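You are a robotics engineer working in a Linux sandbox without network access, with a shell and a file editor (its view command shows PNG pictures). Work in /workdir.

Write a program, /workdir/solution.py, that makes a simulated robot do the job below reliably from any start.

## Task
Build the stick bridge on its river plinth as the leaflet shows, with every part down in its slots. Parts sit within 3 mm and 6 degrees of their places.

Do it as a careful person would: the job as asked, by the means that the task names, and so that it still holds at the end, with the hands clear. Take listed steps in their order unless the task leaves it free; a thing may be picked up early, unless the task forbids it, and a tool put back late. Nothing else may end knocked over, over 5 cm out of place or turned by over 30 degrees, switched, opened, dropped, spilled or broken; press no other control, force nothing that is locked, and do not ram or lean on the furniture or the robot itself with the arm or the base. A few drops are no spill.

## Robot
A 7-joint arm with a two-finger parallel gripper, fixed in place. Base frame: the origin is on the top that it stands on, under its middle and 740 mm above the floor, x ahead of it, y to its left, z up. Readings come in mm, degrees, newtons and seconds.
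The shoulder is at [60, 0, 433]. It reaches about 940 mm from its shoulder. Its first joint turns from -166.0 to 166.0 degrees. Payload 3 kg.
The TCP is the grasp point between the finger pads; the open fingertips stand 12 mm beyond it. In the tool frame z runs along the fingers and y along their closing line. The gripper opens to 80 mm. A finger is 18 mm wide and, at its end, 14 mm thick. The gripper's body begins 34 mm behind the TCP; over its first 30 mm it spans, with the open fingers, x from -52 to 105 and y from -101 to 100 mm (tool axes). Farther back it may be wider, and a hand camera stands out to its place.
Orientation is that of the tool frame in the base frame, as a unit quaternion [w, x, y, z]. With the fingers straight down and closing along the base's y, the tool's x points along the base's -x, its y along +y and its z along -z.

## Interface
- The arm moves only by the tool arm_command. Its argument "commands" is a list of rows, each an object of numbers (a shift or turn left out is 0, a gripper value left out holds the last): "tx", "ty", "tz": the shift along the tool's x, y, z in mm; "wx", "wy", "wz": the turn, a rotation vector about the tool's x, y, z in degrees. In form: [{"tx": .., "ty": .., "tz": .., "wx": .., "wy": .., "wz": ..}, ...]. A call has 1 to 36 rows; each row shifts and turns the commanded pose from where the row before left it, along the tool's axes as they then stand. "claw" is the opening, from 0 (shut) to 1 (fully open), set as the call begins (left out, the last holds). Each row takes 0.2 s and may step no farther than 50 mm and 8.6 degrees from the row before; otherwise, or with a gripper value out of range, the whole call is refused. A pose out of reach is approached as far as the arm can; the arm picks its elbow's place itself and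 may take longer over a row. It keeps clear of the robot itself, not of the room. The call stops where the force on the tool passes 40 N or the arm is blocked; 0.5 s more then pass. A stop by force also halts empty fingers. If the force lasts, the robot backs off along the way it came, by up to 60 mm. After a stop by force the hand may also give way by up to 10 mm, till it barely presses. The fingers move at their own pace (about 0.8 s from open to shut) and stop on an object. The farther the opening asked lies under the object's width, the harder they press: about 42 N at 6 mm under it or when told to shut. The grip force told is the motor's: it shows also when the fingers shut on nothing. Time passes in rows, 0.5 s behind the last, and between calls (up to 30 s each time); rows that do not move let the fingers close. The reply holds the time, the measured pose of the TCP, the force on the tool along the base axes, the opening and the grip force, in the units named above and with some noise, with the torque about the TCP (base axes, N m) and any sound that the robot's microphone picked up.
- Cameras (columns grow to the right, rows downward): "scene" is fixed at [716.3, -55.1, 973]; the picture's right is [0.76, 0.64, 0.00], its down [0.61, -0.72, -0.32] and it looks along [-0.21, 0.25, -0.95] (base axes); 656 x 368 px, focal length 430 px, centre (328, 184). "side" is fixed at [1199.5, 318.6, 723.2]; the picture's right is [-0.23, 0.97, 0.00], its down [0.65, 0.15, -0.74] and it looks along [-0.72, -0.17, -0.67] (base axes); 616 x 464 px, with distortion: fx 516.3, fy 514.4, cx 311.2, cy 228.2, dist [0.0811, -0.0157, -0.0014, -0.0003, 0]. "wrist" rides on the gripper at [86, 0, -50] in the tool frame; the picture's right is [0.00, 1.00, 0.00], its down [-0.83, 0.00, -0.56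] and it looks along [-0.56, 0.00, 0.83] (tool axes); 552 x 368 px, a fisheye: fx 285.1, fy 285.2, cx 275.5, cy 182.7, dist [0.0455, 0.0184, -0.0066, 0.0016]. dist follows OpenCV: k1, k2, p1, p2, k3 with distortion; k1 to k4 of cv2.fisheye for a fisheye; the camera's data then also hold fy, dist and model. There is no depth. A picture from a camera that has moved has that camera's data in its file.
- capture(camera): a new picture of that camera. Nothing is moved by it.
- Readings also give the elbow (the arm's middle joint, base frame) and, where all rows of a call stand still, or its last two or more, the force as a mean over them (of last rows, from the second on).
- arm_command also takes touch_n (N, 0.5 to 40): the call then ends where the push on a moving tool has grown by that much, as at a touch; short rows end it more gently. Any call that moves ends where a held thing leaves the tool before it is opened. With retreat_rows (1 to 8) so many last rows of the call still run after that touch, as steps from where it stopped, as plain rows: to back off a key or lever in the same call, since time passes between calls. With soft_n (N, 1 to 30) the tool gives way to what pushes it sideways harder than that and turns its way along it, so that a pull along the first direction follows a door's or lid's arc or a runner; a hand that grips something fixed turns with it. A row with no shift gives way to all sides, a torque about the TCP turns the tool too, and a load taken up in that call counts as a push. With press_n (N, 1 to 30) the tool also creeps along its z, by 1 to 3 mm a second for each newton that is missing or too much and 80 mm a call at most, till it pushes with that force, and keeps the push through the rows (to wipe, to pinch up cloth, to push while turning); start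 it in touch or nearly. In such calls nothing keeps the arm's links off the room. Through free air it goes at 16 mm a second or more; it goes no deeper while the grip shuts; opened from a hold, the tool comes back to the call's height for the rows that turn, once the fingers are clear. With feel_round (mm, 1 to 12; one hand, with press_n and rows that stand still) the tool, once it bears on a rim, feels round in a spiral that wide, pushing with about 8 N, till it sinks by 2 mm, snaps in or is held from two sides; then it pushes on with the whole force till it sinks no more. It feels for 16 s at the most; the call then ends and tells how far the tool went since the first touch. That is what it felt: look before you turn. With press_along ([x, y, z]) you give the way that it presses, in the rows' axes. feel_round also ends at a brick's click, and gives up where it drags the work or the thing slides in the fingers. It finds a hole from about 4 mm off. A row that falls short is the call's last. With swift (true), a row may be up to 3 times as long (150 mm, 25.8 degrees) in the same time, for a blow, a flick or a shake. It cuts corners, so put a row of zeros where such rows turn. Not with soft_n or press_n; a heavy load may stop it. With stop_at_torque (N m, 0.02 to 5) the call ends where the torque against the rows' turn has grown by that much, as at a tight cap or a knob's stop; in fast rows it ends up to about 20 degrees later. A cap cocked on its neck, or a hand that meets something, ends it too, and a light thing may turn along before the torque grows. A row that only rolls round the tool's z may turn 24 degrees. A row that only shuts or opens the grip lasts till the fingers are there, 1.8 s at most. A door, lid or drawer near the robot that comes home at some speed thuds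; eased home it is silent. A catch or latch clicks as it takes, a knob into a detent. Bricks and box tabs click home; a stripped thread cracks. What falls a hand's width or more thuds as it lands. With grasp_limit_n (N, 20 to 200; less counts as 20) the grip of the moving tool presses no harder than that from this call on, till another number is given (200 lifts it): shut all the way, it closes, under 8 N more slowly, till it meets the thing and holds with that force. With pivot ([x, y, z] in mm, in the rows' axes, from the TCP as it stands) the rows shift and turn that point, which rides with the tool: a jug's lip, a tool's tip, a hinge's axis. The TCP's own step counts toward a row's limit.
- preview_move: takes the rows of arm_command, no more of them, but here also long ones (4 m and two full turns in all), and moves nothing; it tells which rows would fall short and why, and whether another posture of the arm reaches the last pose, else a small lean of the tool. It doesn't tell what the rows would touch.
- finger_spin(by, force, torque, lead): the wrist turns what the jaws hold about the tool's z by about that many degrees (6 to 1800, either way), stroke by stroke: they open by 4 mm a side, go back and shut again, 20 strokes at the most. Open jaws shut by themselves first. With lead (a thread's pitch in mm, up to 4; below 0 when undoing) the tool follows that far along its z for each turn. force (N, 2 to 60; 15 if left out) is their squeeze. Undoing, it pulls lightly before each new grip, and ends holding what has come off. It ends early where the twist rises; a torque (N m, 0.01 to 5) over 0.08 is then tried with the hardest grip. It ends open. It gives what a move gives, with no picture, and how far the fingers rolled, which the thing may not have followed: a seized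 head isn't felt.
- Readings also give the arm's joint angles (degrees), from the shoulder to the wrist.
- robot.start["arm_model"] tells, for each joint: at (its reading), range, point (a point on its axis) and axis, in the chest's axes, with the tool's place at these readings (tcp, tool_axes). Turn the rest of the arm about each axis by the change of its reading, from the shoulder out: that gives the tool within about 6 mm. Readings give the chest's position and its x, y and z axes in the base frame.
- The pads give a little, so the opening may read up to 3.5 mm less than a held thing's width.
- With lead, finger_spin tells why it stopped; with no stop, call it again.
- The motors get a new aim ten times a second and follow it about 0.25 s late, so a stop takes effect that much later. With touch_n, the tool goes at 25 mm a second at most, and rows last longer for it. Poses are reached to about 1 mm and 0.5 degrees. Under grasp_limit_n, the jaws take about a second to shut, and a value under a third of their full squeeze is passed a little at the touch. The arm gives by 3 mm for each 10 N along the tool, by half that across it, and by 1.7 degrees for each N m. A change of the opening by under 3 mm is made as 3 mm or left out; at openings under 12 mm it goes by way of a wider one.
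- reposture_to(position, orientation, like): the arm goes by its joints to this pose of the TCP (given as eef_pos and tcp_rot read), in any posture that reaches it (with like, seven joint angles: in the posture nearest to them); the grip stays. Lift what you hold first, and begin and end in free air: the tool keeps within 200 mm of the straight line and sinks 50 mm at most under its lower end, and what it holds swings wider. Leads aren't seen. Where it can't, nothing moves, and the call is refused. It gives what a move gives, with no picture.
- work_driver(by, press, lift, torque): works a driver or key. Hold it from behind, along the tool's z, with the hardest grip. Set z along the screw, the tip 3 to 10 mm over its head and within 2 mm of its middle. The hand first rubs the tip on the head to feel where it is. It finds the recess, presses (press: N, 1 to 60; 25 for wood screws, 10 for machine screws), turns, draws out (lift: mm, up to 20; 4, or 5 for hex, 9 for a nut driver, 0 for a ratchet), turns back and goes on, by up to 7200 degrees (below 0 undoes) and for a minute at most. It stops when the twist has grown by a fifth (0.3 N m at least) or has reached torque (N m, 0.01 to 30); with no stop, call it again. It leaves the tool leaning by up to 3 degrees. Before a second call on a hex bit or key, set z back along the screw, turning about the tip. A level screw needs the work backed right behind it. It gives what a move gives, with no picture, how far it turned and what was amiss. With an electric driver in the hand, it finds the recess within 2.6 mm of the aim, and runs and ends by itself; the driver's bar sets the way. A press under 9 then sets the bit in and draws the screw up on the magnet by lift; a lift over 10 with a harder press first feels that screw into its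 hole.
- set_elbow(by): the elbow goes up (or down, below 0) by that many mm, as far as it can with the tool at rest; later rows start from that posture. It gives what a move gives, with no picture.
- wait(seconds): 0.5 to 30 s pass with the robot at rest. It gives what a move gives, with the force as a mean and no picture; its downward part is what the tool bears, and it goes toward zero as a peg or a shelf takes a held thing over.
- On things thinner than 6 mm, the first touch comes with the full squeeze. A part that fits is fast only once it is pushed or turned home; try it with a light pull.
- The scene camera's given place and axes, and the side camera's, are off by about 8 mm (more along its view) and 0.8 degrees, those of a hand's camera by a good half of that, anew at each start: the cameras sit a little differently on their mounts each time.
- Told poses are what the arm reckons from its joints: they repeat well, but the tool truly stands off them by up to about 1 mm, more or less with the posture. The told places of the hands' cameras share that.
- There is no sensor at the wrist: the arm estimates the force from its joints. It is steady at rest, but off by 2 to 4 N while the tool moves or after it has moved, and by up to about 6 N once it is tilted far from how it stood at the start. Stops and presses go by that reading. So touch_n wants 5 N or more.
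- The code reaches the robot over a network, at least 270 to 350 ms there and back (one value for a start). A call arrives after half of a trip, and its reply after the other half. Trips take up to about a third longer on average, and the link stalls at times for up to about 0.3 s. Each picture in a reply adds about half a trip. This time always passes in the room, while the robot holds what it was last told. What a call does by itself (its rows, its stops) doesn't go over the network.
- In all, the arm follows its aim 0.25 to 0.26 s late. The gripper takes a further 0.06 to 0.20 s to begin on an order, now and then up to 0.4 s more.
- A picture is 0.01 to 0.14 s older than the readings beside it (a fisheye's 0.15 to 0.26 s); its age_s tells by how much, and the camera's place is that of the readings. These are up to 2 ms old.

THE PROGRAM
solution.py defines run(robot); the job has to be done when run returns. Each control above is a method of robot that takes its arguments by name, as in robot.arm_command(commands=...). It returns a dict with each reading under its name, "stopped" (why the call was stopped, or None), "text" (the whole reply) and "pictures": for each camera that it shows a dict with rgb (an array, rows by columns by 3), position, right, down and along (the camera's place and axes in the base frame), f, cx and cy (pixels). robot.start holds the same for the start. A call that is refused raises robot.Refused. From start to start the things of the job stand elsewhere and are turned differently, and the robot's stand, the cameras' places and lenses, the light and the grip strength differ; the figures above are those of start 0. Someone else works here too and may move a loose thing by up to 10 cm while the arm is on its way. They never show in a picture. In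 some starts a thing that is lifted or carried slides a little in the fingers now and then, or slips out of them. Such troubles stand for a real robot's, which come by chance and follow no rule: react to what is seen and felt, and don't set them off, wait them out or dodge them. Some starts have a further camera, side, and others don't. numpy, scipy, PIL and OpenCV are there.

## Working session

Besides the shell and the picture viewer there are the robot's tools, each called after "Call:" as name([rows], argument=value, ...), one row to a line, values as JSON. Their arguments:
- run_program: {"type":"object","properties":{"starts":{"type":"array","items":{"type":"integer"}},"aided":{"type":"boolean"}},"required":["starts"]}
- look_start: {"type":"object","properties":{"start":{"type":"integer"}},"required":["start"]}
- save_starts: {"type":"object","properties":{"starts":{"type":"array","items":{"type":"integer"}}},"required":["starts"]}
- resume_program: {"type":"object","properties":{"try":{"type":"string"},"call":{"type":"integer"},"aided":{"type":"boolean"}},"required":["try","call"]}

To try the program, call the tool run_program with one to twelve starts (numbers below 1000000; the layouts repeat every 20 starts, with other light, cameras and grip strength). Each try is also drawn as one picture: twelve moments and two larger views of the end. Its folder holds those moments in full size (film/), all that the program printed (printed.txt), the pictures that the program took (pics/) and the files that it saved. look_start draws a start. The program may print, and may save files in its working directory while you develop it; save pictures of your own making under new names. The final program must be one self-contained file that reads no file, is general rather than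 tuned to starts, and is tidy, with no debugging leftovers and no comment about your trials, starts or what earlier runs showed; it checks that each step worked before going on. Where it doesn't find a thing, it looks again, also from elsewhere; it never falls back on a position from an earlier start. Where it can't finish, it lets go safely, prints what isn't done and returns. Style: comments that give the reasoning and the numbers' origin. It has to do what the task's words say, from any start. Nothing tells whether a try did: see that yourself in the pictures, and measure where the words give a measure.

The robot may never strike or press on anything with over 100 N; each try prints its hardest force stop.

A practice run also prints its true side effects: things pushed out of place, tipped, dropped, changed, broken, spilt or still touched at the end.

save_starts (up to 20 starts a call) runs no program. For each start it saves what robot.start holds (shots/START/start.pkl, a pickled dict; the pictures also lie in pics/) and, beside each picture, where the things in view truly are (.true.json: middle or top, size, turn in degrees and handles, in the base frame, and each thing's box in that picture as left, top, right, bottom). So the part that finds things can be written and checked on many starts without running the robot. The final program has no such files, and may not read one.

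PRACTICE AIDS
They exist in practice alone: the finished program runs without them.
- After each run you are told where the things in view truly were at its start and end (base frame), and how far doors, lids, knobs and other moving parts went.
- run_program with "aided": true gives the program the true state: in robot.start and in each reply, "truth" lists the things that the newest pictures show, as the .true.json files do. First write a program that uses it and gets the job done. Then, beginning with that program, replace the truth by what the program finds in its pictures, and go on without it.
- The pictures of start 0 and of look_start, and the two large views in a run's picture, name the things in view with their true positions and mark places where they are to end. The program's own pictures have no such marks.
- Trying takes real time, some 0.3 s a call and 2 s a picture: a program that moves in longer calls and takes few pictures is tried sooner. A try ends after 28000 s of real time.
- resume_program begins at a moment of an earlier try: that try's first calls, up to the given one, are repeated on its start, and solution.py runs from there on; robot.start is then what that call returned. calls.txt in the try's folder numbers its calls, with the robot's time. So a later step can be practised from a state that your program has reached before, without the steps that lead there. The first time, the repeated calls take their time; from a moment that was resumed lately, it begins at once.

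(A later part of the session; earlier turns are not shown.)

```bash
cd /workdir; ls; ls runs | tail -30; wc -l src/*.py dev/*.py; cat src/a_geometry.py
```

```text
bak
dev
lay.py
mk.sh
pics
runs
shots
solution.py
src
start0
010_start18
011_start0
011_start1
011_start11
011_start15
011_start9
012_start0
013_start11
014_start20
014_start21
014_start22
014_start23
014_start25
014_start26
014_start29
014_start31
014_start35
014_start37
015_start29
016_start29
017_start29
018_start23
019_start40
019_start41
019_start42
019_start43
019_start46
019_start49
019_start51
019_start55
  255 src/a_geometry.py
  243 src/b_vision.py
   82 src/c_search.py
  113 src/d_arm.py
  242 src/e_scene.py
  287 src/f_job.py
   28 dev/base.py
   22 dev/cam.py
   26 dev/ex1.py
   54 dev/ex2.py
   20 dev/ex3.py
   59 dev/gridfit.py
   50 dev/lib.py
    8 dev/mont.py
   16 dev/orth.py
    6 dev/replay.py
   21 dev/t1.py
   23 dev/t2.py
   10 dev/t3.py
   41 dev/t4.py
   11 dev/t5.py
   13 dev/t6.py
   10 dev/t7.py
   27 dev/t8.py
   21 dev/t9.py
   36 dev/tail.py
   16 dev/truss.py
   18 dev/truss2.py
 1758 total
"""Builds the stick bridge in the leaflet's order: piers, decks, trusses, ties.

The kit's fits have about 0.5 mm of play and 1 mm bevels, while the hand camera's told place is
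several mm off. So the program first measures the camera's mount against the plinth, and then
measures every part by fitting the edges of its model to pictures: where it lies, how it sits in
the fingers, where its slots are, and where it has ended up.

Lengths are in mm and angles in degrees. A pose is a 4 x 4 matrix, in the base frame unless said.
"""
import contextlib
import functools
import itertools

import cv2
import numpy as np
from scipy.optimize import least_squares
from scipy.spatial import ConvexHull
from scipy.spatial.transform import Rotation


# ------------------------------------------------------------------------------------------ poses

def pose(shift=(0, 0, 0), turn=(0, 0, 0)):
    """The pose with this shift and this rotation vector."""
    T = np.eye(4)
    T[:3, :3] = cv2.Rodrigues(np.radians(np.asarray(turn, float)))[0]
    T[:3, 3] = shift
    return T


def inv(T):
    return np.linalg.inv(T)


def moved(T, points):
    return points @ T[:3, :3].T + T[:3, 3]


def turn_of(T):
    return Rotation.from_matrix(T[:3, :3]).as_rotvec(degrees=True)


def heading(v):
    return np.degrees(np.arctan2(v[1], v[0]))


def wrap(angle):
    return (angle + 180) % 360 - 180


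def unit(v):
    return v / (np.linalg.norm(v, axis=-1, keepdims=True) + 1e-12)


def raised(T, dz):
    return pose((0, 0, dz)) @ T


def apart(A, B):
    """Distance and angle between two poses."""
    return np.linalg.norm(A[:3, 3] - B[:3, 3]), np.linalg.norm(turn_of(inv(A) @ B))


def between(A, B, share):
    """The pose that lies this share of the way from A to B."""
    T = A @ pose(turn=share * turn_of(inv(A) @ B))
    T[:3, 3] = A[:3, 3] + share * (B[:3, 3] - A[:3, 3])
    return T


def tool_pose(place, yaw, lean=0):
    """Fingers down, the camera looking toward the heading yaw; a lean over 0 lifts the camera."""
    return pose(place, (0, 0, yaw)) @ pose(turn=(0, 180 + lean, 0))


def yaw_of(tool):
    return heading(tool[:3, 1]) - 90


HALF_TURN = pose(turn=(0, 0, 180))


# ----------------------------------------------------------------------------------------- shapes

def prism(outline, axis, low, high):
    """The corners of a convex outline that is drawn out along an axis."""
    outline = np.array(outline, float)
    return np.vstack([np.insert(outline, axis, end, axis=1) for end in (low, high)])


def box(x, y, z):
    return np.array(list(itertools.product(x, y, z)), float)


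def rounded(half_length, radius, middle=0):
    """The outline of a stick with round ends."""
    arc = np.radians(np.linspace(-90, 90, 7))
    return [(side * (half_length - radius + radius * np.cos(a)), middle + radius * np.sin(a))
            for side in (1, -1) for a in arc]


def both_sides(axis, *solids):
    mirror = np.where(np.arange(3) == axis, -1, 1)
    return [*solids, *(solid * mirror for solid in solids)]


class Shape:
    """A union of convex solids, with points along its edges for fitting and for clearance tests.

    marks are further edges that show in a picture: pairs of end points on a face that looks up.
    """

    def __init__(self, solids, marks=(), spacing=2.5):
        hulls = [ConvexHull(solid) for solid in solids]
        faces = [np.unique(hull.equations.round(6), axis=0) for hull in hulls]
        most = max(map(len, faces))
        self.planes = np.array([np.resize(f, (most, 4)) for f in faces], np.float32)
        self.corners = np.vstack(solids)
        self.low, self.high = self.corners.min(0), self.corners.max(0)
        self.middle = (self.low + self.high) / 2
        self.radius = np.linalg.norm(self.high - self.middle)

        def along(a, b, count):
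            return a + (b - a) * (np.arange(count)[:, None] + 0.5) / count

        def edge(a, b, *normals):
            """Short edges get closer points: they alone tell where a long part lies lengthwise."""
            length = np.linalg.norm(b - a)
            count = int(min(length, 1.6 * np.sqrt(length)) + 0.9)
            return [np.r_[point, unit(b - a), *normals] for point in along(a, b, count)]

        rows, skins = [], []
        for hull in hulls:
            skins.append([hull.points])
            for i, corner in itertools.product(range(len(hull.simplices)), range(3)):
                j = hull.neighbors[i, corner]
                one, other = hull.equations[i, :3], hull.equations[j, :3]
                if i < j and one @ other < 0.9999:
                    a, b = hull.points[np.delete(hull.simplices[i], corner)]
                    rows += edge(a, b, one, other)
                    skins[-1].append(along(a, b, int(np.linalg.norm(b - a) / spacing)))
        self.outlines = [np.vstack(skin) for skin in skins]
        self.skin, rows = np.vstack(self.outlines), np.array(rows)
        # An edge that another solid covers or continues is no edge of the whole.
        at, one, other = rows[:, :3], rows[:, 6:9], rows[:, 9:]
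        free = np.all([self.distance(at + 0.2 * unit(way)) > 0
                       for way in (one + other, one - other, other - one)], axis=0)
        rows = rows[free]
        sharp = np.sum(rows[:, 6:9] * rows[:, 9:], axis=1) < 0.5
        up = (0, 0, 1)
        drawn = [row for a, b in marks for row in edge(np.array(a), np.array(b), up, up)]
        self.sharp = np.r_[sharp, np.ones(len(drawn), bool)]
        rows = np.vstack([rows, *drawn])
        self.points, self.tangents, self.normals = rows[:, :3], rows[:, 3:6], rows[:, 6:]
        scatter = np.random.default_rng(0).uniform(self.low, self.high, (2000, 3))
        self.inner = scatter[self.distance(scatter) < -0.9][:150]

    def distance(self, points):
        """How far points lie outside (a lower bound; below 0 inside)."""
        sides = self.planes[..., :3] @ points.T.astype(np.float32) + self.planes[..., 3:]
        return sides.max(1).min(0)

    def hides(self, eye, points):
        """Whether the shape lies between the eye and each point."""
        start = (self.planes[..., :3] @ eye + self.planes[..., 3])[..., None].astype(np.float32)
        rate = self.planes[..., :3] @ (points - eye).T.astype(np.float32)
        cut = -start / np.where(np.abs(rate) < 1e-6, 1e-6, rate)
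        enter = np.where(rate <= -1e-6, cut, 0).max(1)
        leave = np.where(rate > -1e-6, cut, 1).min(1)
        return (enter < leave).any(0)


def clearance(shape, T, other, other_T):
    """The gap between two placed shapes; exact only where it is small."""
    gap = 50.0
    if np.linalg.norm(moved(T, shape.middle) - moved(other_T, other.middle)) \
            > shape.radius + other.radius + gap:
        return gap
    into = inv(other_T) @ T
    for solid, points in ((other, moved(into, shape.skin)), (shape, moved(inv(into), other.skin))):
        near = np.all((points > solid.low - 20) & (points < solid.high + 20), axis=1)
        gap = min(gap, solid.distance(points[near]).min() if near.any() else 20.0)
    return gap


def overlap(shape, T, other, other_T):
    """Whether two placed shapes take up the same room, by more than a fit's error."""
    return np.mean(other.distance(moved(inv(other_T) @ T, shape.inner)) < 0) > 0.1


# ---------------------------------------------------------------------------------------- the kit
# The sizes are those of the kit's parts, measured in close pictures to about 0.3 mm. Each part has
# x along it, y across it and z up, and looks the same after a half turn about z.

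MODEL_ERROR = 0.3
BOARD_Z = 19        # top of the craft board over the table
BAY = 57            # the trusses' bay: ties are one bay apart and piers two
TRUSS_Y = 33        # middle of the piers' slots
POCKET_Z = 4        # floor of the plinth's pockets over its foot
PIER_SEAT = 30      # decks and trusses rest this high on a pier
TRUSS_TOP = 61.5    # top chord's top over the bottom chord's underside
TIE_TEETH = 7       # a tie's teeth reach this far under its stick


def plinth_shape():
    bank = prism([(125.5, 4), (125.5, 10), (126.5, 11), (145, 11), (145, 4)], 1, -55, 55)
    water = prism([(11.5, 4), (11.5, 10), (12.5, 11), (101.5, 11), (102.5, 10), (102.5, 4)],
                  1, -43.5, 43.5)
    rail = prism([(42.5, 4), (42.5, 10), (43.5, 11), (55, 11), (55, 4)], 0, -126.5, 126.5)
    marks = [((x * 125.7, y * 44, 11.01), (x * 125.7, y * 54, 11.01))      # green meets blue
             for x in (1, -1) for y in (1, -1)]
    for middle, side in itertools.product((-2 * BAY, 0, 2 * BAY), (1, -1)):  # the pockets' floors
        marks += [((middle - 10, side * 42.45, 4.01), (middle + 10, side * 42.45, 4.01)),
                  ((middle + side * 11.45, -41, 4.01), (middle + side * 11.45, 41, 4.01))]
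    return Shape([box((-145, 145), (-55, 55), (0, 4)), *both_sides(0, bank, water),
                  *both_sides(1, rail)], marks, spacing=3)


def pier_shape():
    outer = prism([(36.5, 30), (36.5, 39), (37.5, 40), (42, 40), (42, 30)], 1, -11, 11)
    inner = prism([(26, 30), (26, 39), (27, 40), (28.5, 40), (29.5, 39), (29.5, 30)], 1, -11, 11)
    rib = prism([(-1.5, 30), (-1.5, 35), (-0.7, 36), (0.7, 36), (1.5, 35), (1.5, 30)], 0, -26, 26)
    return Shape([box((-42, 42), (-11, 11), (0, 30)), rib, *both_sides(0, outer, inner)], spacing=2)


def deck_shape():
    runner = box((-54.8, 54.8), (16, 25), (0, 6))
    joints = [((x, -6, 8.01), (x, 6, 8.01)) for x in range(-45, 46, 10)]     # between its planks
    return Shape([box((-54.8, 54.8), (-25, 25), (6, 8)), *both_sides(1, runner)], joints)


def truss_shape():
    """Its origin is on the underside of the bottom chord; two lugs hang 6 mm below that."""
    top = TRUSS_TOP
    chords = [prism(rounded(127, 4.5, 4.5), 1, 1, 3), prism(rounded(90, 4.5, top - 4.5), 1, 1, 3)]
    braces = [prism([(foot - 4.6, 4.5), (foot + 4.6, 4.5), (head + 4.6, top - 4.5),
                     (head - 4.6, top - 4.5)], 1, -1, 1)
              for foot, head in BAY * np.array([(0, 0.5), (1, 0.5), (1, 1.5), (2, 1.5)])]
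    lug = (6.7, top), (6.7, 65), (8.7, 67), (12, 67), (12, top)
    lugs = [prism([(x + side * u, z) for u, z in lug], 1, -3, 3)
            for x, side in ((0, 1), (BAY, -1), (BAY, 1))]
    hanging = prism([(12, 0), (12, -3), (15, -6), (18, -6), (18, 0)], 1, -3, 3)
    feet = [((x + side * u, -3, top + 0.01), (x + side * u, 3, top + 0.01))
            for x in (-BAY, 0, BAY) for side in (1, -1) for u in (6.7, 12)]
    return Shape([*both_sides(1, *chords), *both_sides(0, *braces, *lugs, hanging)], feet)


def tie_shape():
    inner = prism([(22, 7), (22, 0), (26.5, 0), (29.5, 3), (29.5, 7)], 1, -6, 6)
    outer = prism([(44, 7), (44, 0), (39.5, 0), (36.5, 3), (36.5, 7)], 1, -6, 6)
    return Shape([prism(rounded(48, 6), 2, 7, 13), *both_sides(0, inner, outer)], spacing=1.5)


SHAPES = {'plinth': plinth_shape(), 'pier': pier_shape(), 'deck': deck_shape(),
          'truss': truss_shape(), 'tie': tie_shape()}
```

```bash
cd /workdir; cat src/b_vision.py src/c_search.py
```

```text
# --------------------------------------------------------------------------------------- pictures

def camera_pose(picture):
    """The camera's told pose: x right, y down, z along its view."""
    T = pose(picture['position'])
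    axes = np.column_stack([picture[name] for name in ('right', 'down', 'along')])
    T[:3, :3] = Rotation.from_matrix(axes).as_matrix()
    return T


def sample(image, pixels):
    """The image's values at pixels (any shape, last axis column and row); 0 outside."""
    flat = pixels.reshape(-1, 2).astype(np.float32)
    grid = np.resize(flat, (len(flat) // 1024 + 1, 1024, 2))     # remap limits a side's length
    values = cv2.remap(image, grid, None, cv2.INTER_LINEAR)
    return values.reshape(-1, *image.shape[2:])[:len(flat)].reshape(pixels.shape[:-1] + image.shape[2:])


def ramp(value, low, high):
    return np.clip((value - low) / (high - low), 0, 1)


def colours(rgb):
    """How surely each pixel shows each of the kit's materials (0 to 1).

    Ratios of the channels hardly change with the light. In the logarithms of red/green and
    green/blue, grey is near (0.05, 0.05), the board (0.5, 0.2), the woods (0.1, 0.3) to (0.55, 0.85)
    and the ties (0.2, 0.9); only the plinth's blue and green have less red than green.
    """
    r, g, b = cv2.split(np.log(rgb + 12))
    red, yellow = r - g, g - b
    paint = ramp(-red, 0.03, 0.1)
    bleached = ramp(rgb[..., 1], 238, 248) * ramp(yellow, 0.03, 0.06)     # a deck in full light
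    wood = np.maximum(ramp(yellow - red / 3, 0.11, 0.18), bleached) * (1 - paint)
    return {'paint': paint, 'wood': wood, 'yellow': ramp(yellow - 1.5 * red, 0.25, 0.45) * wood,
            'board': ramp(red, 0.25, 0.35) * (1 - wood)}


class View:
    """One picture, with the pose of its camera and the things of the robot that show in it."""

    def __init__(self, picture, camera, tool=None, blockers=()):
        self.picture, self.camera, self.tool, self.blockers = picture, camera, tool, list(blockers)
        self.rgb = cv2.GaussianBlur(picture['rgb'].astype(np.float32), (0, 0), 0.7)
        # Edges of colour count for more than edges of brightness, which shadows and grain make too.
        r, g, b = cv2.split(self.rgb)
        self.tones = cv2.merge([(r + g + b) / 3, 1.2 * (r - g), 1.5 * (g - b)])
        self.slopes = {}
        self.colours = colours(self.rgb)

    def pixels(self, points, frame=np.eye(4)):
        """Where points, given in a frame, show in the picture (OpenCV's lens models)."""
        x, y, z = np.moveaxis(moved(inv(self.camera) @ frame, points), -1, 0)
        p, k = self.picture, self.picture.get('dist', np.zeros(5))
        if p.get('model') == 'fisheye':
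            r = np.hypot(x, y) + 1e-9
            angle = np.minimum(np.arctan2(r, z), 1.5)
            scale = angle * np.polyval([*k[::-1], 1], angle ** 2) / r
        else:
            z = np.maximum(z, 1)
            r2 = np.minimum((x * x + y * y) / (z * z), 1)
            scale = (1 + r2 * (k[0] + r2 * k[1])) / z
        return np.stack([p['f'] * x * scale + p['cx'], p.get('fy', p['f']) * y * scale + p['cy']], -1)

    def shows(self, pixels, border=3):
        rows, columns = self.rgb.shape[:2]
        return np.all((pixels > border) & (pixels < (columns - 1 - border, rows - 1 - border)), -1)

    def hidden(self, points, frame, others):
        """Whether any of the placed shapes, or the hand, hides each point."""
        eye, hidden = self.camera[:3, 3], np.zeros(len(points), bool)
        points = moved(frame, points)
        rays = unit(points - eye)
        for shape, T in [*others, *self.blockers]:
            to_middle = moved(T, shape.middle) - eye
            near = ~hidden & (np.linalg.norm(np.cross(rays, to_middle), axis=1) < shape.radius)
            if near.any():
                into = inv(T)
                hidden[near] = shape.hides(moved(into, eye), moved(into, points[near]))
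        return hidden

    def uncovered(self, placed):
        """A mask of the pixels that show neither the hand nor any of the placed shapes."""
        mask = np.ones(self.rgb.shape[:2], np.uint8)
        for shape, T in [*placed, *self.blockers]:
            for outline in shape.outlines:
                ahead = moved(inv(self.camera) @ T, outline)[:, 2] > 5
                if ahead.sum() > 2:
                    pixels = self.pixels(outline[ahead], T).round().astype(np.int32)
                    cv2.fillConvexPoly(mask, cv2.convexHull(pixels), 0)
        return cv2.erode(mask, np.ones((7, 7), np.uint8), borderValue=0)

    def filled(self, shape, T, colour, others):
        """For each of a shape's inner points that is in view, whether the picture has this colour."""
        pixels = self.pixels(shape.inner, T)
        return sample(self.colours[colour], pixels)[self.shows(pixels) & ~self.hidden(shape.inner, T, others)]

    def edges(self, shape, T, placed):
        """A shape's edge points that no placed shape hides, and the edges' directions there."""
        sight = unit(moved(inv(T), self.camera[:3, 3]) - shape.points)
        one, other = (np.sum(n * sight, 1) for n in np.split(shape.normals, 2, axis=1))
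        outline = (one > 0) != (other > 0)
        # A face that is seen nearly edge-on is too thin a stripe to have two edges.
        crease = shape.sharp & (np.minimum(one, other) > 0.2)
        crosswise = np.abs(np.sum(shape.tangents * sight, 1)) < 0.95
        use = np.flatnonzero((outline | crease) & crosswise & self.shows(self.pixels(shape.points, T)))
        lifted = shape.points[use] + 0.15 * unit(shape.normals[use, :3] + shape.normals[use, 3:])
        use = use[~self.hidden(lifted, T, placed)]
        return shape.points[use], shape.tangents[use]

    def across(self, points, tangents, T):
        """Pixels of edge points, with the unit vectors across their edges."""
        at = self.pixels(points, T)
        along = unit(self.pixels(points + 0.2 * tangents, T) - at)
        return at, along[..., ::-1] * (1, -1)

    def zoom(self, points, T):
        """Pixels to the mm at each point."""
        return self.picture['f'] / np.linalg.norm(moved(T, points) - self.camera[:3, 3], axis=1)

    def match(self, at, normal, reach):
        """How far across each edge the picture's own edge lies, and how clear that is (0 to 1)."""
        most = np.ceil(np.max(reach)) + 8
        steps = np.arange(-most, most + 0.1, 0.5)
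        lines = at[:, None] + steps[:, None] * normal[:, None]
        along = (normal[:, ::-1] * (1, -1))[:, None]
        profile = sum(sample(self.tones, lines + k * along) for k in (-1.2, 0, 1.2)) / 3
        slope = np.linalg.norm(profile[:, 2:] - profile[:, :-2], axis=2)
        slope *= self.shows(lines[:, 1:-1], 1) / (30 + profile[:, 12:-12, 0].mean(1, keepdims=True))
        before, here, after, steps = slope[:, 11:-13], slope[:, 12:-12], slope[:, 13:-11], steps[13:-13]
        # Grain and stacked sticks make rows of edges; a part's own edge has a quiet side.
        busy = cv2.dilate(slope, np.ones((1, 9)))
        strength = np.maximum(here - np.minimum(busy[:, 4:-20], busy[:, 20:-4]), 0)
        merit = ((here >= before) & (here > after)) * np.minimum(strength, 0.25) ** 0.7 \
            * np.exp(-(steps / np.reshape(reach, (-1, 1))) ** 2)
        pick = np.arange(len(at)), merit.argmax(1)
        before, here, after = before[pick], here[pick], after[pick]
        fine = np.clip(0.5 * (before - after) / (before - 2 * here + after - 1e-9), -1, 1)
        return steps[pick[1]] + 0.5 * fine, ramp(strength[pick], 0.01, 0.06) * (merit[pick] > 0)

    def edginess(self, at, normal, blur):
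        """How much the picture has an edge of this direction near each pixel (0 to 1)."""
        if blur not in self.slopes:
            light = 30 + cv2.GaussianBlur(self.tones[..., 0], (0, 0), 3)
            dx, dy = (cv2.Sobel(self.tones, -1, k, 1 - k) / 8 / light[..., None] for k in (1, 0))
            # With its angle doubled, an edge's direction can be averaged whichever side is lighter.
            field = cv2.merge([np.sum(dx * dx - dy * dy, 2), np.sum(2 * dx * dy, 2)])
            size = np.linalg.norm(field, axis=2, keepdims=True) + 1e-9
            field *= np.clip((np.sqrt(size) - 0.015) / 0.12, 0, 1) / size
            self.slopes[blur] = cv2.GaussianBlur(field, (0, 0), blur)
        field = sample(self.slopes[blur], at)
        x, y = normal[..., 0], normal[..., 1]
        return np.maximum(field[..., 0] * (x * x - y * y) + field[..., 1] * 2 * x * y, 0)


ROUNDS = ((2, 4), (1, 3), (0.5, 2), (0.4, 1.5))      # an edge is sought within so many mm or pixels


def adjust(group, views, place, spread, others, rounds=ROUNDS):
    """Fits the edges of a rigid group of placed shapes to pictures.

    place(x, view) is the motion of the group for the unknowns x, and spread is how far each unknown
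    may be expected to lie from 0. Gives x, and the share of the edges that were found in place.
    """
    spread = np.asarray(spread, float)
    x, share = np.zeros(len(spread)), 0.0
    nudges = np.eye(len(x)) * 0.01
    for mm, pixels in rounds:
        found = []
        for view in views:
            motion, nudged = place(x, view), [place(x + d, view) for d in nudges]
            placed = [(shape, motion @ T) for shape, T in group]
            for shape, T in group:
                points, tangents = view.edges(shape, motion @ T, [*placed, *others])
                if len(points):
                    at, normal = view.across(points, tangents, motion @ T)
                    zoom = view.zoom(points, motion @ T)
                    reach = np.maximum(pixels, mm * zoom)
                    found.append(np.column_stack(
                        [*view.match(at, normal, reach), reach, np.maximum(1, MODEL_ERROR * zoom),
                         *(np.sum((view.pixels(points, M @ T) - at) * normal, 1) / 0.01 for M in nudged)]))
        if sum(map(len, found)) < 20:
            return x, 0.0
        found = np.vstack(found)
        (miss, clear, reach, play), slope = found[:, :4].T, found[:, 4:]
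        step = np.zeros(len(x))
        for scale in np.geomspace(1, 0.3, 5):       # sheds wrong matches by degrees
            weight = clear / play ** 2 / (1 + ((miss - slope @ step) / (scale * reach)) ** 2) ** 2
            step = np.linalg.solve(slope.T @ (weight[:, None] * slope) + np.diag(spread ** -2),
                                   slope.T @ (weight * miss) - x / spread ** 2)
        x = x + step
        share = np.mean(clear * np.exp(-((miss - slope @ step) / play) ** 2 / 2))
    return x, share


def fit_group(group, frame, views, others, spread, rounds=ROUNDS):
    """The motion that fits a group; spread is for shifts and turns along the frame's axes."""
    back = inv(frame)

    def place(x, view=None):
        return frame @ pose(x[:3], x[3:]) @ back

    x, share = adjust(group, views, place, spread, others, rounds)
    return place(x), share


def fit(shape, T, views, others, spread, frame=None):
    """A shape's pose near T; spread is about its middle along the base axes, or in a given frame."""
    frame = pose(moved(T, shape.middle)) if frame is None else frame
    motion, share = fit_group([(shape, T)], frame, views, others, spread)
    return motion @ T, share


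def ranked(shape, poses, views, others, step):
    """Poses that lie step mm apart near the first one, those that meet most edges first."""
    poses = np.array(poses)
    turns, score = poses[:, :3, :3].transpose(0, 2, 1), np.zeros(len(poses))
    for view in views:
        points, tangents = view.edges(shape, poses[0], [(shape, poses[0]), *others])
        if len(points):
            every = len(points) // 150 + 1
            blur = max(1, round(step * np.median(view.zoom(points, poses[0])) / 2))
            points, tangents = points[::every], tangents[::every]
            at, normal = view.across(points @ turns + poses[:, None, :3, 3], tangents @ turns, np.eye(4))
            score += every * view.edginess(at, normal, blur).sum(1)
    return poses[np.argsort(-score)]


def best_fit(shape, poses, step, views, others, spread, frame=None):
    """The best fit from the first pose and from the likeliest others, and its share of edges.

    Wood grain and the joints between sticks are edges too, so one fit alone may lock on to them.
    The first pose is the expected one: a fit from another must be clearly better.
    """
    starts = [poses[0]]
    for T in ranked(shape, poses, views, others, step)[:300]:
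        if len(starts) < 7 and all(np.abs(moved(T - old, shape.corners)).max() > 2 * step for old in starts):
            starts.append(T)
    fits = [fit(shape, T, views, others, spread, frame) for T in starts]
    T, _ = max(fits, key=lambda found: found[1] + 0.03 * (found is fits[0]))
    return fit(shape, T, views, others, spread, frame)


# ----------------------------------------------------------------------------------------- search

class Plan:
    """A level grid over the table, on which pictures are laid out as if seen from straight above."""

    def __init__(self, frame, half_x, half_y, cell):
        self.frame, self.cell = frame, cell
        self.x, self.y = np.meshgrid(np.arange(-half_x, half_x + 1, cell),
                                     np.arange(-half_y, half_y + 1, cell))

    def points(self, z):
        flat = np.stack([self.x, self.y, np.zeros(self.x.shape)], -1)
        return moved(self.frame, flat) * (1, 1, 0) + (0, 0, z)

    def layer(self, views, colour, z, known=()):
        """Where at height z all pictures that have a say show a colour: the things that high."""
        points = self.points(z)
        least = np.full(self.x.shape, 2, np.float32)
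        for view in views:
            pixels = view.pixels(points)
            shown = sample(view.uncovered(known), pixels) > 0
            least[shown] = np.minimum(least, sample(view.colours[colour], pixels))[shown]
        return np.where(least > 1, 0, least)

    def stencil(self, outlines, yaw, grow=0):
        """Convex outlines, turned by yaw about the stencil's middle and grown by so many mm."""
        half = int((max(np.linalg.norm(o[:, :2], axis=1).max() for o in outlines) + 15) / self.cell)
        fine = np.zeros((8 * half + 4,) * 2, np.uint8)       # four times as fine, for soft borders
        for outline in outlines:
            corners = moved(pose(turn=(0, 0, yaw)), outline)[:, :2] * 4 / self.cell + 4 * half + 1.5
            cv2.fillConvexPoly(fine, cv2.convexHull(corners.round().astype(np.int32)), 1)
        inside = cv2.distanceTransform(1 - fine, cv2.DIST_L2, 3) <= 4 * grow / self.cell
        return cv2.resize(inside.astype(np.float32), (2 * half + 1,) * 2, interpolation=cv2.INTER_AREA)

    def matches(self, layer, outlines, count, turns=180):
        """The level poses where the layer fills the outlines best and a rim round them least."""
        radius = max(np.linalg.norm(o[:, :2], axis=1).max() for o in outlines)
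        yaws = np.arange(0, turns, min(8, np.degrees(2.5 * self.cell / radius)))
        best, best_yaw = np.full(layer.shape, -1.0), np.zeros(layer.shape)
        for yaw in yaws:
            inside = self.stencil(outlines, yaw)
            rim = self.stencil(outlines, yaw, 13) - self.stencil(outlines, yaw, 4)
            score = cv2.filter2D(layer, -1, inside / inside.sum() - 1.5 * rim / rim.sum(),
                                 borderType=cv2.BORDER_REPLICATE)
            best_yaw[score > best] = yaw
            best = np.maximum(best, score)
        found = []
        for _ in range(count):
            peak = np.unravel_index(best.argmax(), best.shape)
            T = pose((self.x[peak], self.y[peak], 0), (0, 0, best_yaw[peak]))
            found.append((best[peak], raised(self.frame, -self.frame[2, 3]) @ T))
            along, across, _ = np.abs(moved(inv(T), np.dstack([self.x, self.y, 0 * self.x]))).transpose(2, 0, 1)
            best[(along < 0.7 * radius) & (across < 15)] = -1
        return found


def either_way(most, step):
    """0 first, then steps of this size up to most on both sides."""
    return sorted(np.arange(-(most // step), most // step + 1) * step, key=abs)


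def locate(shape, T, views, others, reach, turn, spread):
    """Finds a shape that lies within reach mm and turn degrees of T: its pose and share of edges."""
    step, at = max(reach / 5, 1), pose(moved(T, shape.middle))
    turned = [at @ pose(turn=(0, 0, a)) @ inv(at) @ T
              for a in either_way(turn, np.degrees(step / shape.radius))]
    shifts = [pose((x, y, 0)) for x, y in itertools.product(either_way(reach, step), repeat=2)]
    poses = (np.array(shifts)[:, None] @ turned).reshape(-1, 4, 4)
    return best_fit(shape, poses, step, views, others, spread)


def pin_down(shape, T, views, others, spread):
    """As locate, for a stencil's match: that of a long part may be far off along its length."""
    T, _ = locate(shape, T, views, others, 5, 5, spread)
    slid = [T @ pose((x, 0, 0)) for x in either_way(0.4 * shape.radius, 1)]
    return best_fit(shape, slid, 1, views, others, spread)


def pose_name(T):
    return f'({T[0, 3]:.0f}, {T[1, 3]:.0f}, {T[2, 3]:.0f})'
```

```bash
cd /workdir; cat src/d_arm.py src/e_scene.py
```

```text
# ---------------------------------------------------------------------------------------- the arm

SHOULDER = np.array([60, 0, 433])
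FULL_OPENING = 80
PAD_HALF_WIDTH, PAD_TIP = 9, 12      # a finger is 18 mm wide and ends 12 mm beyond the TCP
MID_ROLL = 45       # the last joint is in mid range when the camera looks this far left of outward

# The gripper's body, the box on its back, the camera on its stalk and the wrist, in the tool frame.
HAND = Shape([box((-32, 32), (-102, 102), (-110, -34)), box((-52, 0), (-25, 25), (-110, -34)),
              box((0, 110), (-27, 27), (-110, -34)), box((-55, 55), (-55, 55), (-250, -110))], spacing=6)
STAND = Shape([box((-205, 142), (-135, 218), (0, 100))], spacing=10)     # the plate under the arm


@functools.cache
def fingers(opening, margin=0):
    """Both fingers in the tool frame: the pads, and the shanks that flare out behind them."""
    y, m = opening / 2, margin
    x = PAD_HALF_WIDTH + m
    pad = box((-x, x), (y - m / 2, y + 14 + m), (-11 - m, PAD_TIP))
    shank = prism([(y + 5 - m, -11), (y + 14 + m, -2), (y + 29 + m, -24), (y + 29 + m, -36),
                   (y + 5 - m, -36)], 0, -x - 1, x + 1)
    return Shape(both_sides(1, pad, shank), spacing=3)


class Stuck(Exception):
    """A step that can't be done."""


class Retry(Exception):
    """A step that went wrong, but can be begun again."""


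def roll_of(tool):
    """About how far the last joint stands from the middle of its range at this pose."""
    return wrap(yaw_of(tool) - heading(tool[:3, 3] - SHOULDER) - MID_ROLL)


def steps(A, B, shift, turn):
    """Poses from A to B, so far apart at most; the hand turns the way its last joint has room for."""
    yaw = wrap(yaw_of(B) - yaw_of(A))
    if abs(yaw) > 30:
        swing = wrap(heading(B[:3, 3] - SHOULDER) - heading(A[:3, 3] - SHOULDER))
        yaw = roll_of(B) - roll_of(A) + swing

    def spun(T, by):
        return pose(T[:3, 3], (0, 0, by)) @ pose(-T[:3, 3]) @ T

    unspun = spun(B, -yaw)
    distance, tilt = apart(A, unspun)
    count = int(max(distance / shift, (abs(yaw) + tilt) / turn)) + 1
    return [spun(between(A, unspun, k / count), yaw * k / count) for k in range(1, count + 1)]


def rows_along(start, path, shift, turn):
    rows = []
    for goal in path:
        for T in steps(start, goal, shift, turn):
            step, start = inv(start) @ T, T
            rows.append(dict(zip(('tx', 'ty', 'tz', 'wx', 'wy', 'wz'),
                                 map(float, [*step[:3, 3], *turn_of(step)]))))
    return rows


class Arm:
    """Moves the tool, and knows where it and its camera are."""

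    def __init__(self, robot):
        self.robot = robot
        self.read(robot.start)
        self.told_mount = inv(self.tool) @ camera_pose(robot.start['pictures']['wrist'])
        self.mount = self.told_mount

    def read(self, reply):
        w, x, y, z = reply['tcp_rot']
        self.tool = pose(reply['eef_pos'])
        self.tool[:3, :3] = Rotation.from_quat([x, y, z, w]).as_matrix()
        self.opening, self.stopped = reply['grip_width'], reply.get('stopped')
        self.force = np.array(reply['ft_force'])

    def reaches(self, path):
        """Whether the arm can follow these poses from where it is."""
        text = self.robot.preview_move(commands=rows_along(self.tool, path, 400, 60))['text']
        return 'fall short' not in text

    def move(self, goal, shift=40, opening=None, **options):
        """Goes straight to a pose, shift mm a row; tells whether nothing stopped it."""
        rows = rows_along(self.tool, [goal], shift, 8.4)
        if opening is not None:
            options['claw'] = min(opening / FULL_OPENING, 1)
        for first in range(0, len(rows), 36):
            self.read(self.robot.arm_command(commands=rows[first:first + 36], **options))
            if self.stopped:
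                break
        return not self.stopped

    def settle(self, goal, tolerance=0.4):
        """Goes to a pose closely: friction in the joints leaves a single move up to 1.3 mm off."""
        for _ in range(4):
            miss = (self.tool[:3, 3] - goal[:3, 3]) * (1, 1, 0.5)
            if max(np.linalg.norm(miss), apart(self.tool, goal)[1]) < tolerance or not self.move(goal, 15):
                break

    def set_opening(self, opening):
        self.read(self.robot.arm_command(commands=[{}], claw=opening / FULL_OPENING))

    def look(self):
        """A picture from the hand. Its axes tell the tool's turn more finely than the readings do."""
        picture = self.robot.capture(camera='wrist')['pictures']['wrist']
        self.tool[:3, :3] = (camera_pose(picture) @ inv(self.told_mount))[:3, :3]
        tool = self.tool.copy()
        return View(picture, tool @ self.mount, tool, [(fingers(round(self.opening), 1), tool)])


# -------------------------------------------------------------------------- what is on the table

class Part:
    """A part of the kit where it was last seen, and the slot that it sits in, if any."""

    def __init__(self, kind, T):
        self.kind, self.shape, self.T, self.slot = kind, SHAPES[kind], T, None
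        self.width = round(np.ptp(self.shape.corners[:, 1]))

    def __str__(self):
        return f'{self.kind} at {pose_name(self.T)}'


class Slot:
    """A part's place in the plinth's frame, how deep it goes in, and where other slots bear it."""

    def __init__(self, kind, place, yaw, depth, bearers=()):
        self.kind, self.T, self.depth, self.bearers = kind, pose(place, (0, 0, yaw)), depth, bearers
        self.part = None

    def __str__(self):
        return f'{self.kind} at {pose_name(self.T)} of the plinth'


def bridge_slots():
    """The leaflet's steps, in its order."""
    seat = POCKET_Z + PIER_SEAT
    piers = [Slot('pier', (x, 0, POCKET_Z), 90, 7) for x in (-2 * BAY, 0, 2 * BAY)]
    decks = [Slot('deck', (x, 0, seat), 0, 10, pair) for x, pair in ((-BAY, piers[:2]), (BAY, piers[1:]))]
    trusses = [Slot('truss', (0, y, seat), 0, 10, piers) for y in (TRUSS_Y, -TRUSS_Y)]
    ties = [Slot('tie', (x, 0, seat + TRUSS_TOP - TIE_TEETH), 90, 7, trusses) for x in (0, -BAY, BAY)]
    return piers + decks + trusses + ties


def like(T, other):
    """Of a part's two equal poses, the one that is turned like the other pose."""
    return T if T[:3, 0] @ other[:3, 0] > 0 else T @ HALF_TURN


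def misfit(shape, T, goal):
    """How far the corners of a placed shape lie from those at its goal, along the base axes."""
    return moved(like(T, goal), shape.corners) - moved(goal, shape.corners)


# What shows of each part from above: its colour, a level in it, and its half sizes at that level.
LOOKS = {'tie': ('yellow', 12, 48, 6), 'deck': ('wood', 8, 55, 25), 'pier': ('wood', 30, 42, 11),
         'truss': ('wood', TRUSS_TOP - 3, 90, 4)}
RACK_Z = BOARD_Z + 8       # decks and trusses come on racks, so that the fingers get round them
RACK_TOP = BOARD_Z + 17
BOARD_BACK, LEAFLET_TOP = 105, 265      # from the plinth's foot
LYING = (3, 3, 0.3, 0.2, 0.2, 3)      # how far a fit may shift and turn a part that lies level
LIKELY = 0.3
SURE = 0.5                 # a right fit finds 0.65 to 1 of its edges, a wrong one under 0.35


class Scene:
    """Finds the plinth and the parts, and keeps track of them."""

    def __init__(self, robot, arm):
        self.robot, self.arm = robot, arm
        self.plinth = None
        self.parts, self.slots = [], bridge_slots()

    def placed(self, but=None):
        """All known things as placed shapes."""
        return [(SHAPES['plinth'], self.plinth), *((p.shape, p.T) for p in self.parts if p is not but)]

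    def built(self):
        """The plinth and what sits in it."""
        return [(SHAPES['plinth'], self.plinth), *((p.shape, p.T) for p in self.parts if p.slot)]

    def loose(self):
        return [p for p in self.parts if not p.slot]

    def missing(self, kind):
        return sum(s.kind == kind for s in self.slots) - sum(p.kind == kind for p in self.parts)

    def headroom(self, points):
        """How far points lie over the slope behind the board that is left to the leaflet.

        The leaflet's foot is farther back than the board's edge, and it leans away at over 35 degrees.
        """
        _, y, z = moved(inv(self.plinth), points).T
        return z - np.clip((y - BOARD_BACK) / 0.7, -50, LEAFLET_TOP)

    def fixed_view(self, camera='scene'):
        picture = self.robot.capture(camera=camera)['pictures'][camera]
        return View(picture, camera_pose(picture))

    # The plinth, and the camera's mount.

    def spot_plinth(self, view, plan):
        """The pose of the largest patch of paint, if it is about the plinth's size."""
        layer = plan.layer([view], 'paint', BOARD_Z + 11)
        score, T = plan.matches(layer, [SHAPES['plinth'].corners], 1)[0]
        return raised(T, BOARD_Z) if score > 0.35 else None     # a plinth in full view scores 0.7

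    def find_plinth(self):
        """Finds the plinth in a room camera or from one of several places, and goes over it."""
        arm, table = self.arm, Plan(pose((400, 0, 0)), 700, 900, 5)
        high = max(arm.tool[2, 3], 330)       # over the leaflet, which stands 265 mm tall
        arm.move(raised(arm.tool, high - arm.tool[2, 3]), opening=FULL_OPENING)
        views = [View(p, camera_pose(p)) for p in self.robot.start['pictures'].values()]
        for bearing in (0, 50, -50, None):
            for T in (self.spot_plinth(view, table) for view in views):
                if T is not None:
                    arm.move(tool_pose((*T[:2, 3], 330), heading(T[:3, 3] - SHOULDER) + 105, 15))
                    view = arm.look()
                    T = self.spot_plinth(view, Plan(T, 300, 300, 3))
                    if T is not None:
                        self.plinth, share = locate(SHAPES['plinth'], T, [view], [], 8, 3,
                                                    (8, 8, 8, 1, 1, 3))
                        if share > 0.4:
                            return view
            if bearing is not None:
                place = moved(pose(SHOULDER * (1, 1, 0), (0, 0, bearing)), np.array([400, 0, 400]))
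                arm.move(tool_pose(place, bearing, 15))
                views = [arm.look(), self.fixed_view()]
        raise Stuck('the plinth was not found')

    def calibrate(self, overview):
        """Measures the camera's mount and the plinth's pose, from four sides; gives the views.

        An error of the mount turns with the hand while the plinth stays, so the two come apart.
        """
        arm, shape, views = self.arm, SHAPES['plinth'], []
        outward = heading(self.plinth[:3, 3] - SHOULDER)
        for roll, lean, z in ((105, 0, 170), (185, 20, 170), (15, 20, 150), (-75, -10, 170)):
            arm.move(tool_pose((*self.plinth[:2, 3], z), outward + roll, lean))
            views.append(arm.look())
        sights = [locate(shape, self.plinth, [view], [], 16, 1.5, (5, 5, 8, 1, 1, 2))[0] for view in views]

        def plinth(x):
            return self.plinth @ pose(x[6:9], x[9:])

        def seen_in(view, x):
            """Where the plinth shows to a camera that is taken to sit on its told mount."""
            return view.camera @ inv(view.camera @ pose(x[:3], x[3:6])) @ plinth(x)

        # The plinth lies level on the board; the arm's own reckoning is good to 1 mm.
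        self.plinth = pose((*self.plinth[:2, 3], BOARD_Z), (0, 0, heading(self.plinth[:3, 0])))
        spread = np.array([6, 6, 6, 0.7, 0.7, 0.7, 10, 10, 0.3, 0.1, 0.1, 2])
        rough = least_squares(lambda x: np.concatenate(
            [misfit(shape, T, seen_in(view, x))[:8].ravel() for view, T in zip(views, sights)]
            + [x / spread]), np.zeros(12), loss='soft_l1').x
        x, share = adjust([(shape, np.eye(4))], views, lambda x, view: seen_in(view, rough + x),
                          spread, [])
        if share < SURE:
            raise Stuck("the pictures of the plinth don't agree")
        x += rough
        self.plinth, arm.mount = plinth(x), arm.mount @ pose(x[:3], x[3:6])
        views.append(overview)
        for view in views:
            view.camera = view.tool @ arm.mount
        # The plinth's y is to point at the leaflet: that is the side with less board.
        plan = Plan(self.plinth, 300, 250, 5)
        if np.sum(plan.layer(views, 'board', BOARD_Z) * plan.y) > 0:
            self.plinth = self.plinth @ HALF_TURN
        debug('calibrated', x, share, pose_name(self.plinth), heading(self.plinth[:3, 0]))
        return views

    def register(self, view, others):
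        """Corrects a view by what is built; gives the arm's error there, which changes with posture."""
        frame = pose(view.tool[:3, 3])
        error, share = fit_group(self.built(), frame, [view], others, (0.7, 0.7, 0.7, 0.1, 0.1, 0.2))
        debug('  registered', vec(inv(frame) @ error @ frame), share)
        if share < 0.5:
            return np.eye(4)
        view.camera = inv(error) @ view.camera
        view.blockers = [(shape, inv(error) @ T) for shape, T in view.blockers]
        return error

    # The parts.

    def search(self, kind, views):
        """Adds the parts of this kind that the pictures show and that aren't known yet."""
        colour, level, length, width = LOOKS[kind]
        shape, plan = SHAPES[kind], Plan(self.plinth, 480, 300, 2)
        for rest in (RACK_Z, BOARD_Z) if kind in ('deck', 'truss') else (BOARD_Z,):
            if not self.missing(kind):
                break
            layer = plan.layer(views, colour, rest + level, self.placed()[1:])
            outline = box((-length, length), (-width, width), (0,))
            for score, T in plan.matches(layer, [outline], self.missing(kind) + 3):
                if self.missing(kind) and score > 0.2:
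                    T, share = pin_down(shape, raised(T, rest), views, self.placed(), LYING)
                    filled = np.concatenate([view.filled(shape, T, colour, self.placed()) for view in views])
                    debug('  candidate', kind, score, vec(inv(self.plinth) @ T), share, np.mean(filled))
                    if share > LIKELY and np.mean(filled) > 0.85 \
                            and not any(overlap(shape, T, *other) for other in self.placed()):
                        self.parts.append(Part(kind, T))

    def gone(self, view):
        """The loose parts that this picture should show, and doesn't."""
        seen = [(p, view.filled(p.shape, p.T, LOOKS[p.kind][0], self.placed(p))) for p in self.loose()]
        return [p for p, filled in seen if len(filled) > 40 and filled.mean() < 0.6]

    def check_seat(self, part, slot, views):
        """Measures a part that was let go in a slot; if it is down in its place, it counts as built."""
        errors = [self.register(view, [(part.shape, part.T)]) for view in views]
        goal, others = like(self.goal(slot), part.T), self.placed(part)
        poses = [goal @ pose((x, y, z), (0, a, 0)) for x, y, z, a in itertools.product(
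            either_way(3, 1), either_way(2, 1), range(8), either_way(4, 60 / part.shape.radius))]
        part.T, share = best_fit(part.shape, poses, 1, views, others, (2, 2, 2, 3, 2, 2), goal)
        height = misfit(part.shape, part.T, goal)[:, 2].max()
        debug('  placed' if share > LIKELY and height < 2 else 'UNSEATED', slot, vec(inv(goal) @ part.T), height, share)
        for view in views:
            keep(view, self.placed())
        if share < LIKELY or height > 2:
            return False
        # Down on its seat it lies level, but a truss may lean in its slots.
        x, y, _ = moved(inv(goal), part.T[:3, 3])
        lean, _, yaw = turn_of(inv(goal) @ part.T) * (part.kind == 'truss', 0, 1)
        spread = (1, 1, 0.1, 2 if part.kind == 'truss' else 0.1, 0.05, 1)
        part.T, share = fit(part.shape, goal @ pose((x, y, 0), (lean, 0, yaw)), views, others, spread, goal)
        debug('   level', vec(inv(goal) @ part.T), share)
        part.slot, slot.part = slot, part
        # The plinth has play in its cleats, and the pushes shift it.
        shift = np.mean([moved(error, goal[:3, 3]) - goal[:3, 3] for error in errors], axis=0) * (1, 1, 0)
        self.plinth = pose(shift) @ self.plinth
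        for built in self.parts:
            built.T = pose(shift) @ built.T if built.slot else built.T
        return True

    def goal(self, slot):
        """A slot's pose, shifted and turned along with the parts that bear it."""
        planned = self.plinth @ slot.T
        if not slot.bearers:
            return planned
        contacts, shifts = [], []
        for bearer in slot.bearers:
            # The two cross at right angles, and meet at the height of the bearer's seat.
            at = bearer.T[:3, 3] + bearer.T[:3, 0] * (bearer.T[:3, 0] @ (slot.T - bearer.T)[:3, 3])
            at = moved(self.plinth, np.array([*at[:2], slot.T[2, 3] + 5]))
            drawn = self.plinth @ bearer.T
            contacts.append(moved(inv(planned), at)[0])
            shifts.append((moved(like(bearer.part.T, drawn) @ inv(drawn), at) - at) @ planned[:3, :3])
        shift = np.mean(shifts, axis=0)
        slope = np.polyfit(contacts, np.array(shifts)[:, 1], 1)[0]
        return planned @ pose((*shift[:2], 0), (0, 0, np.degrees(slope)))
```

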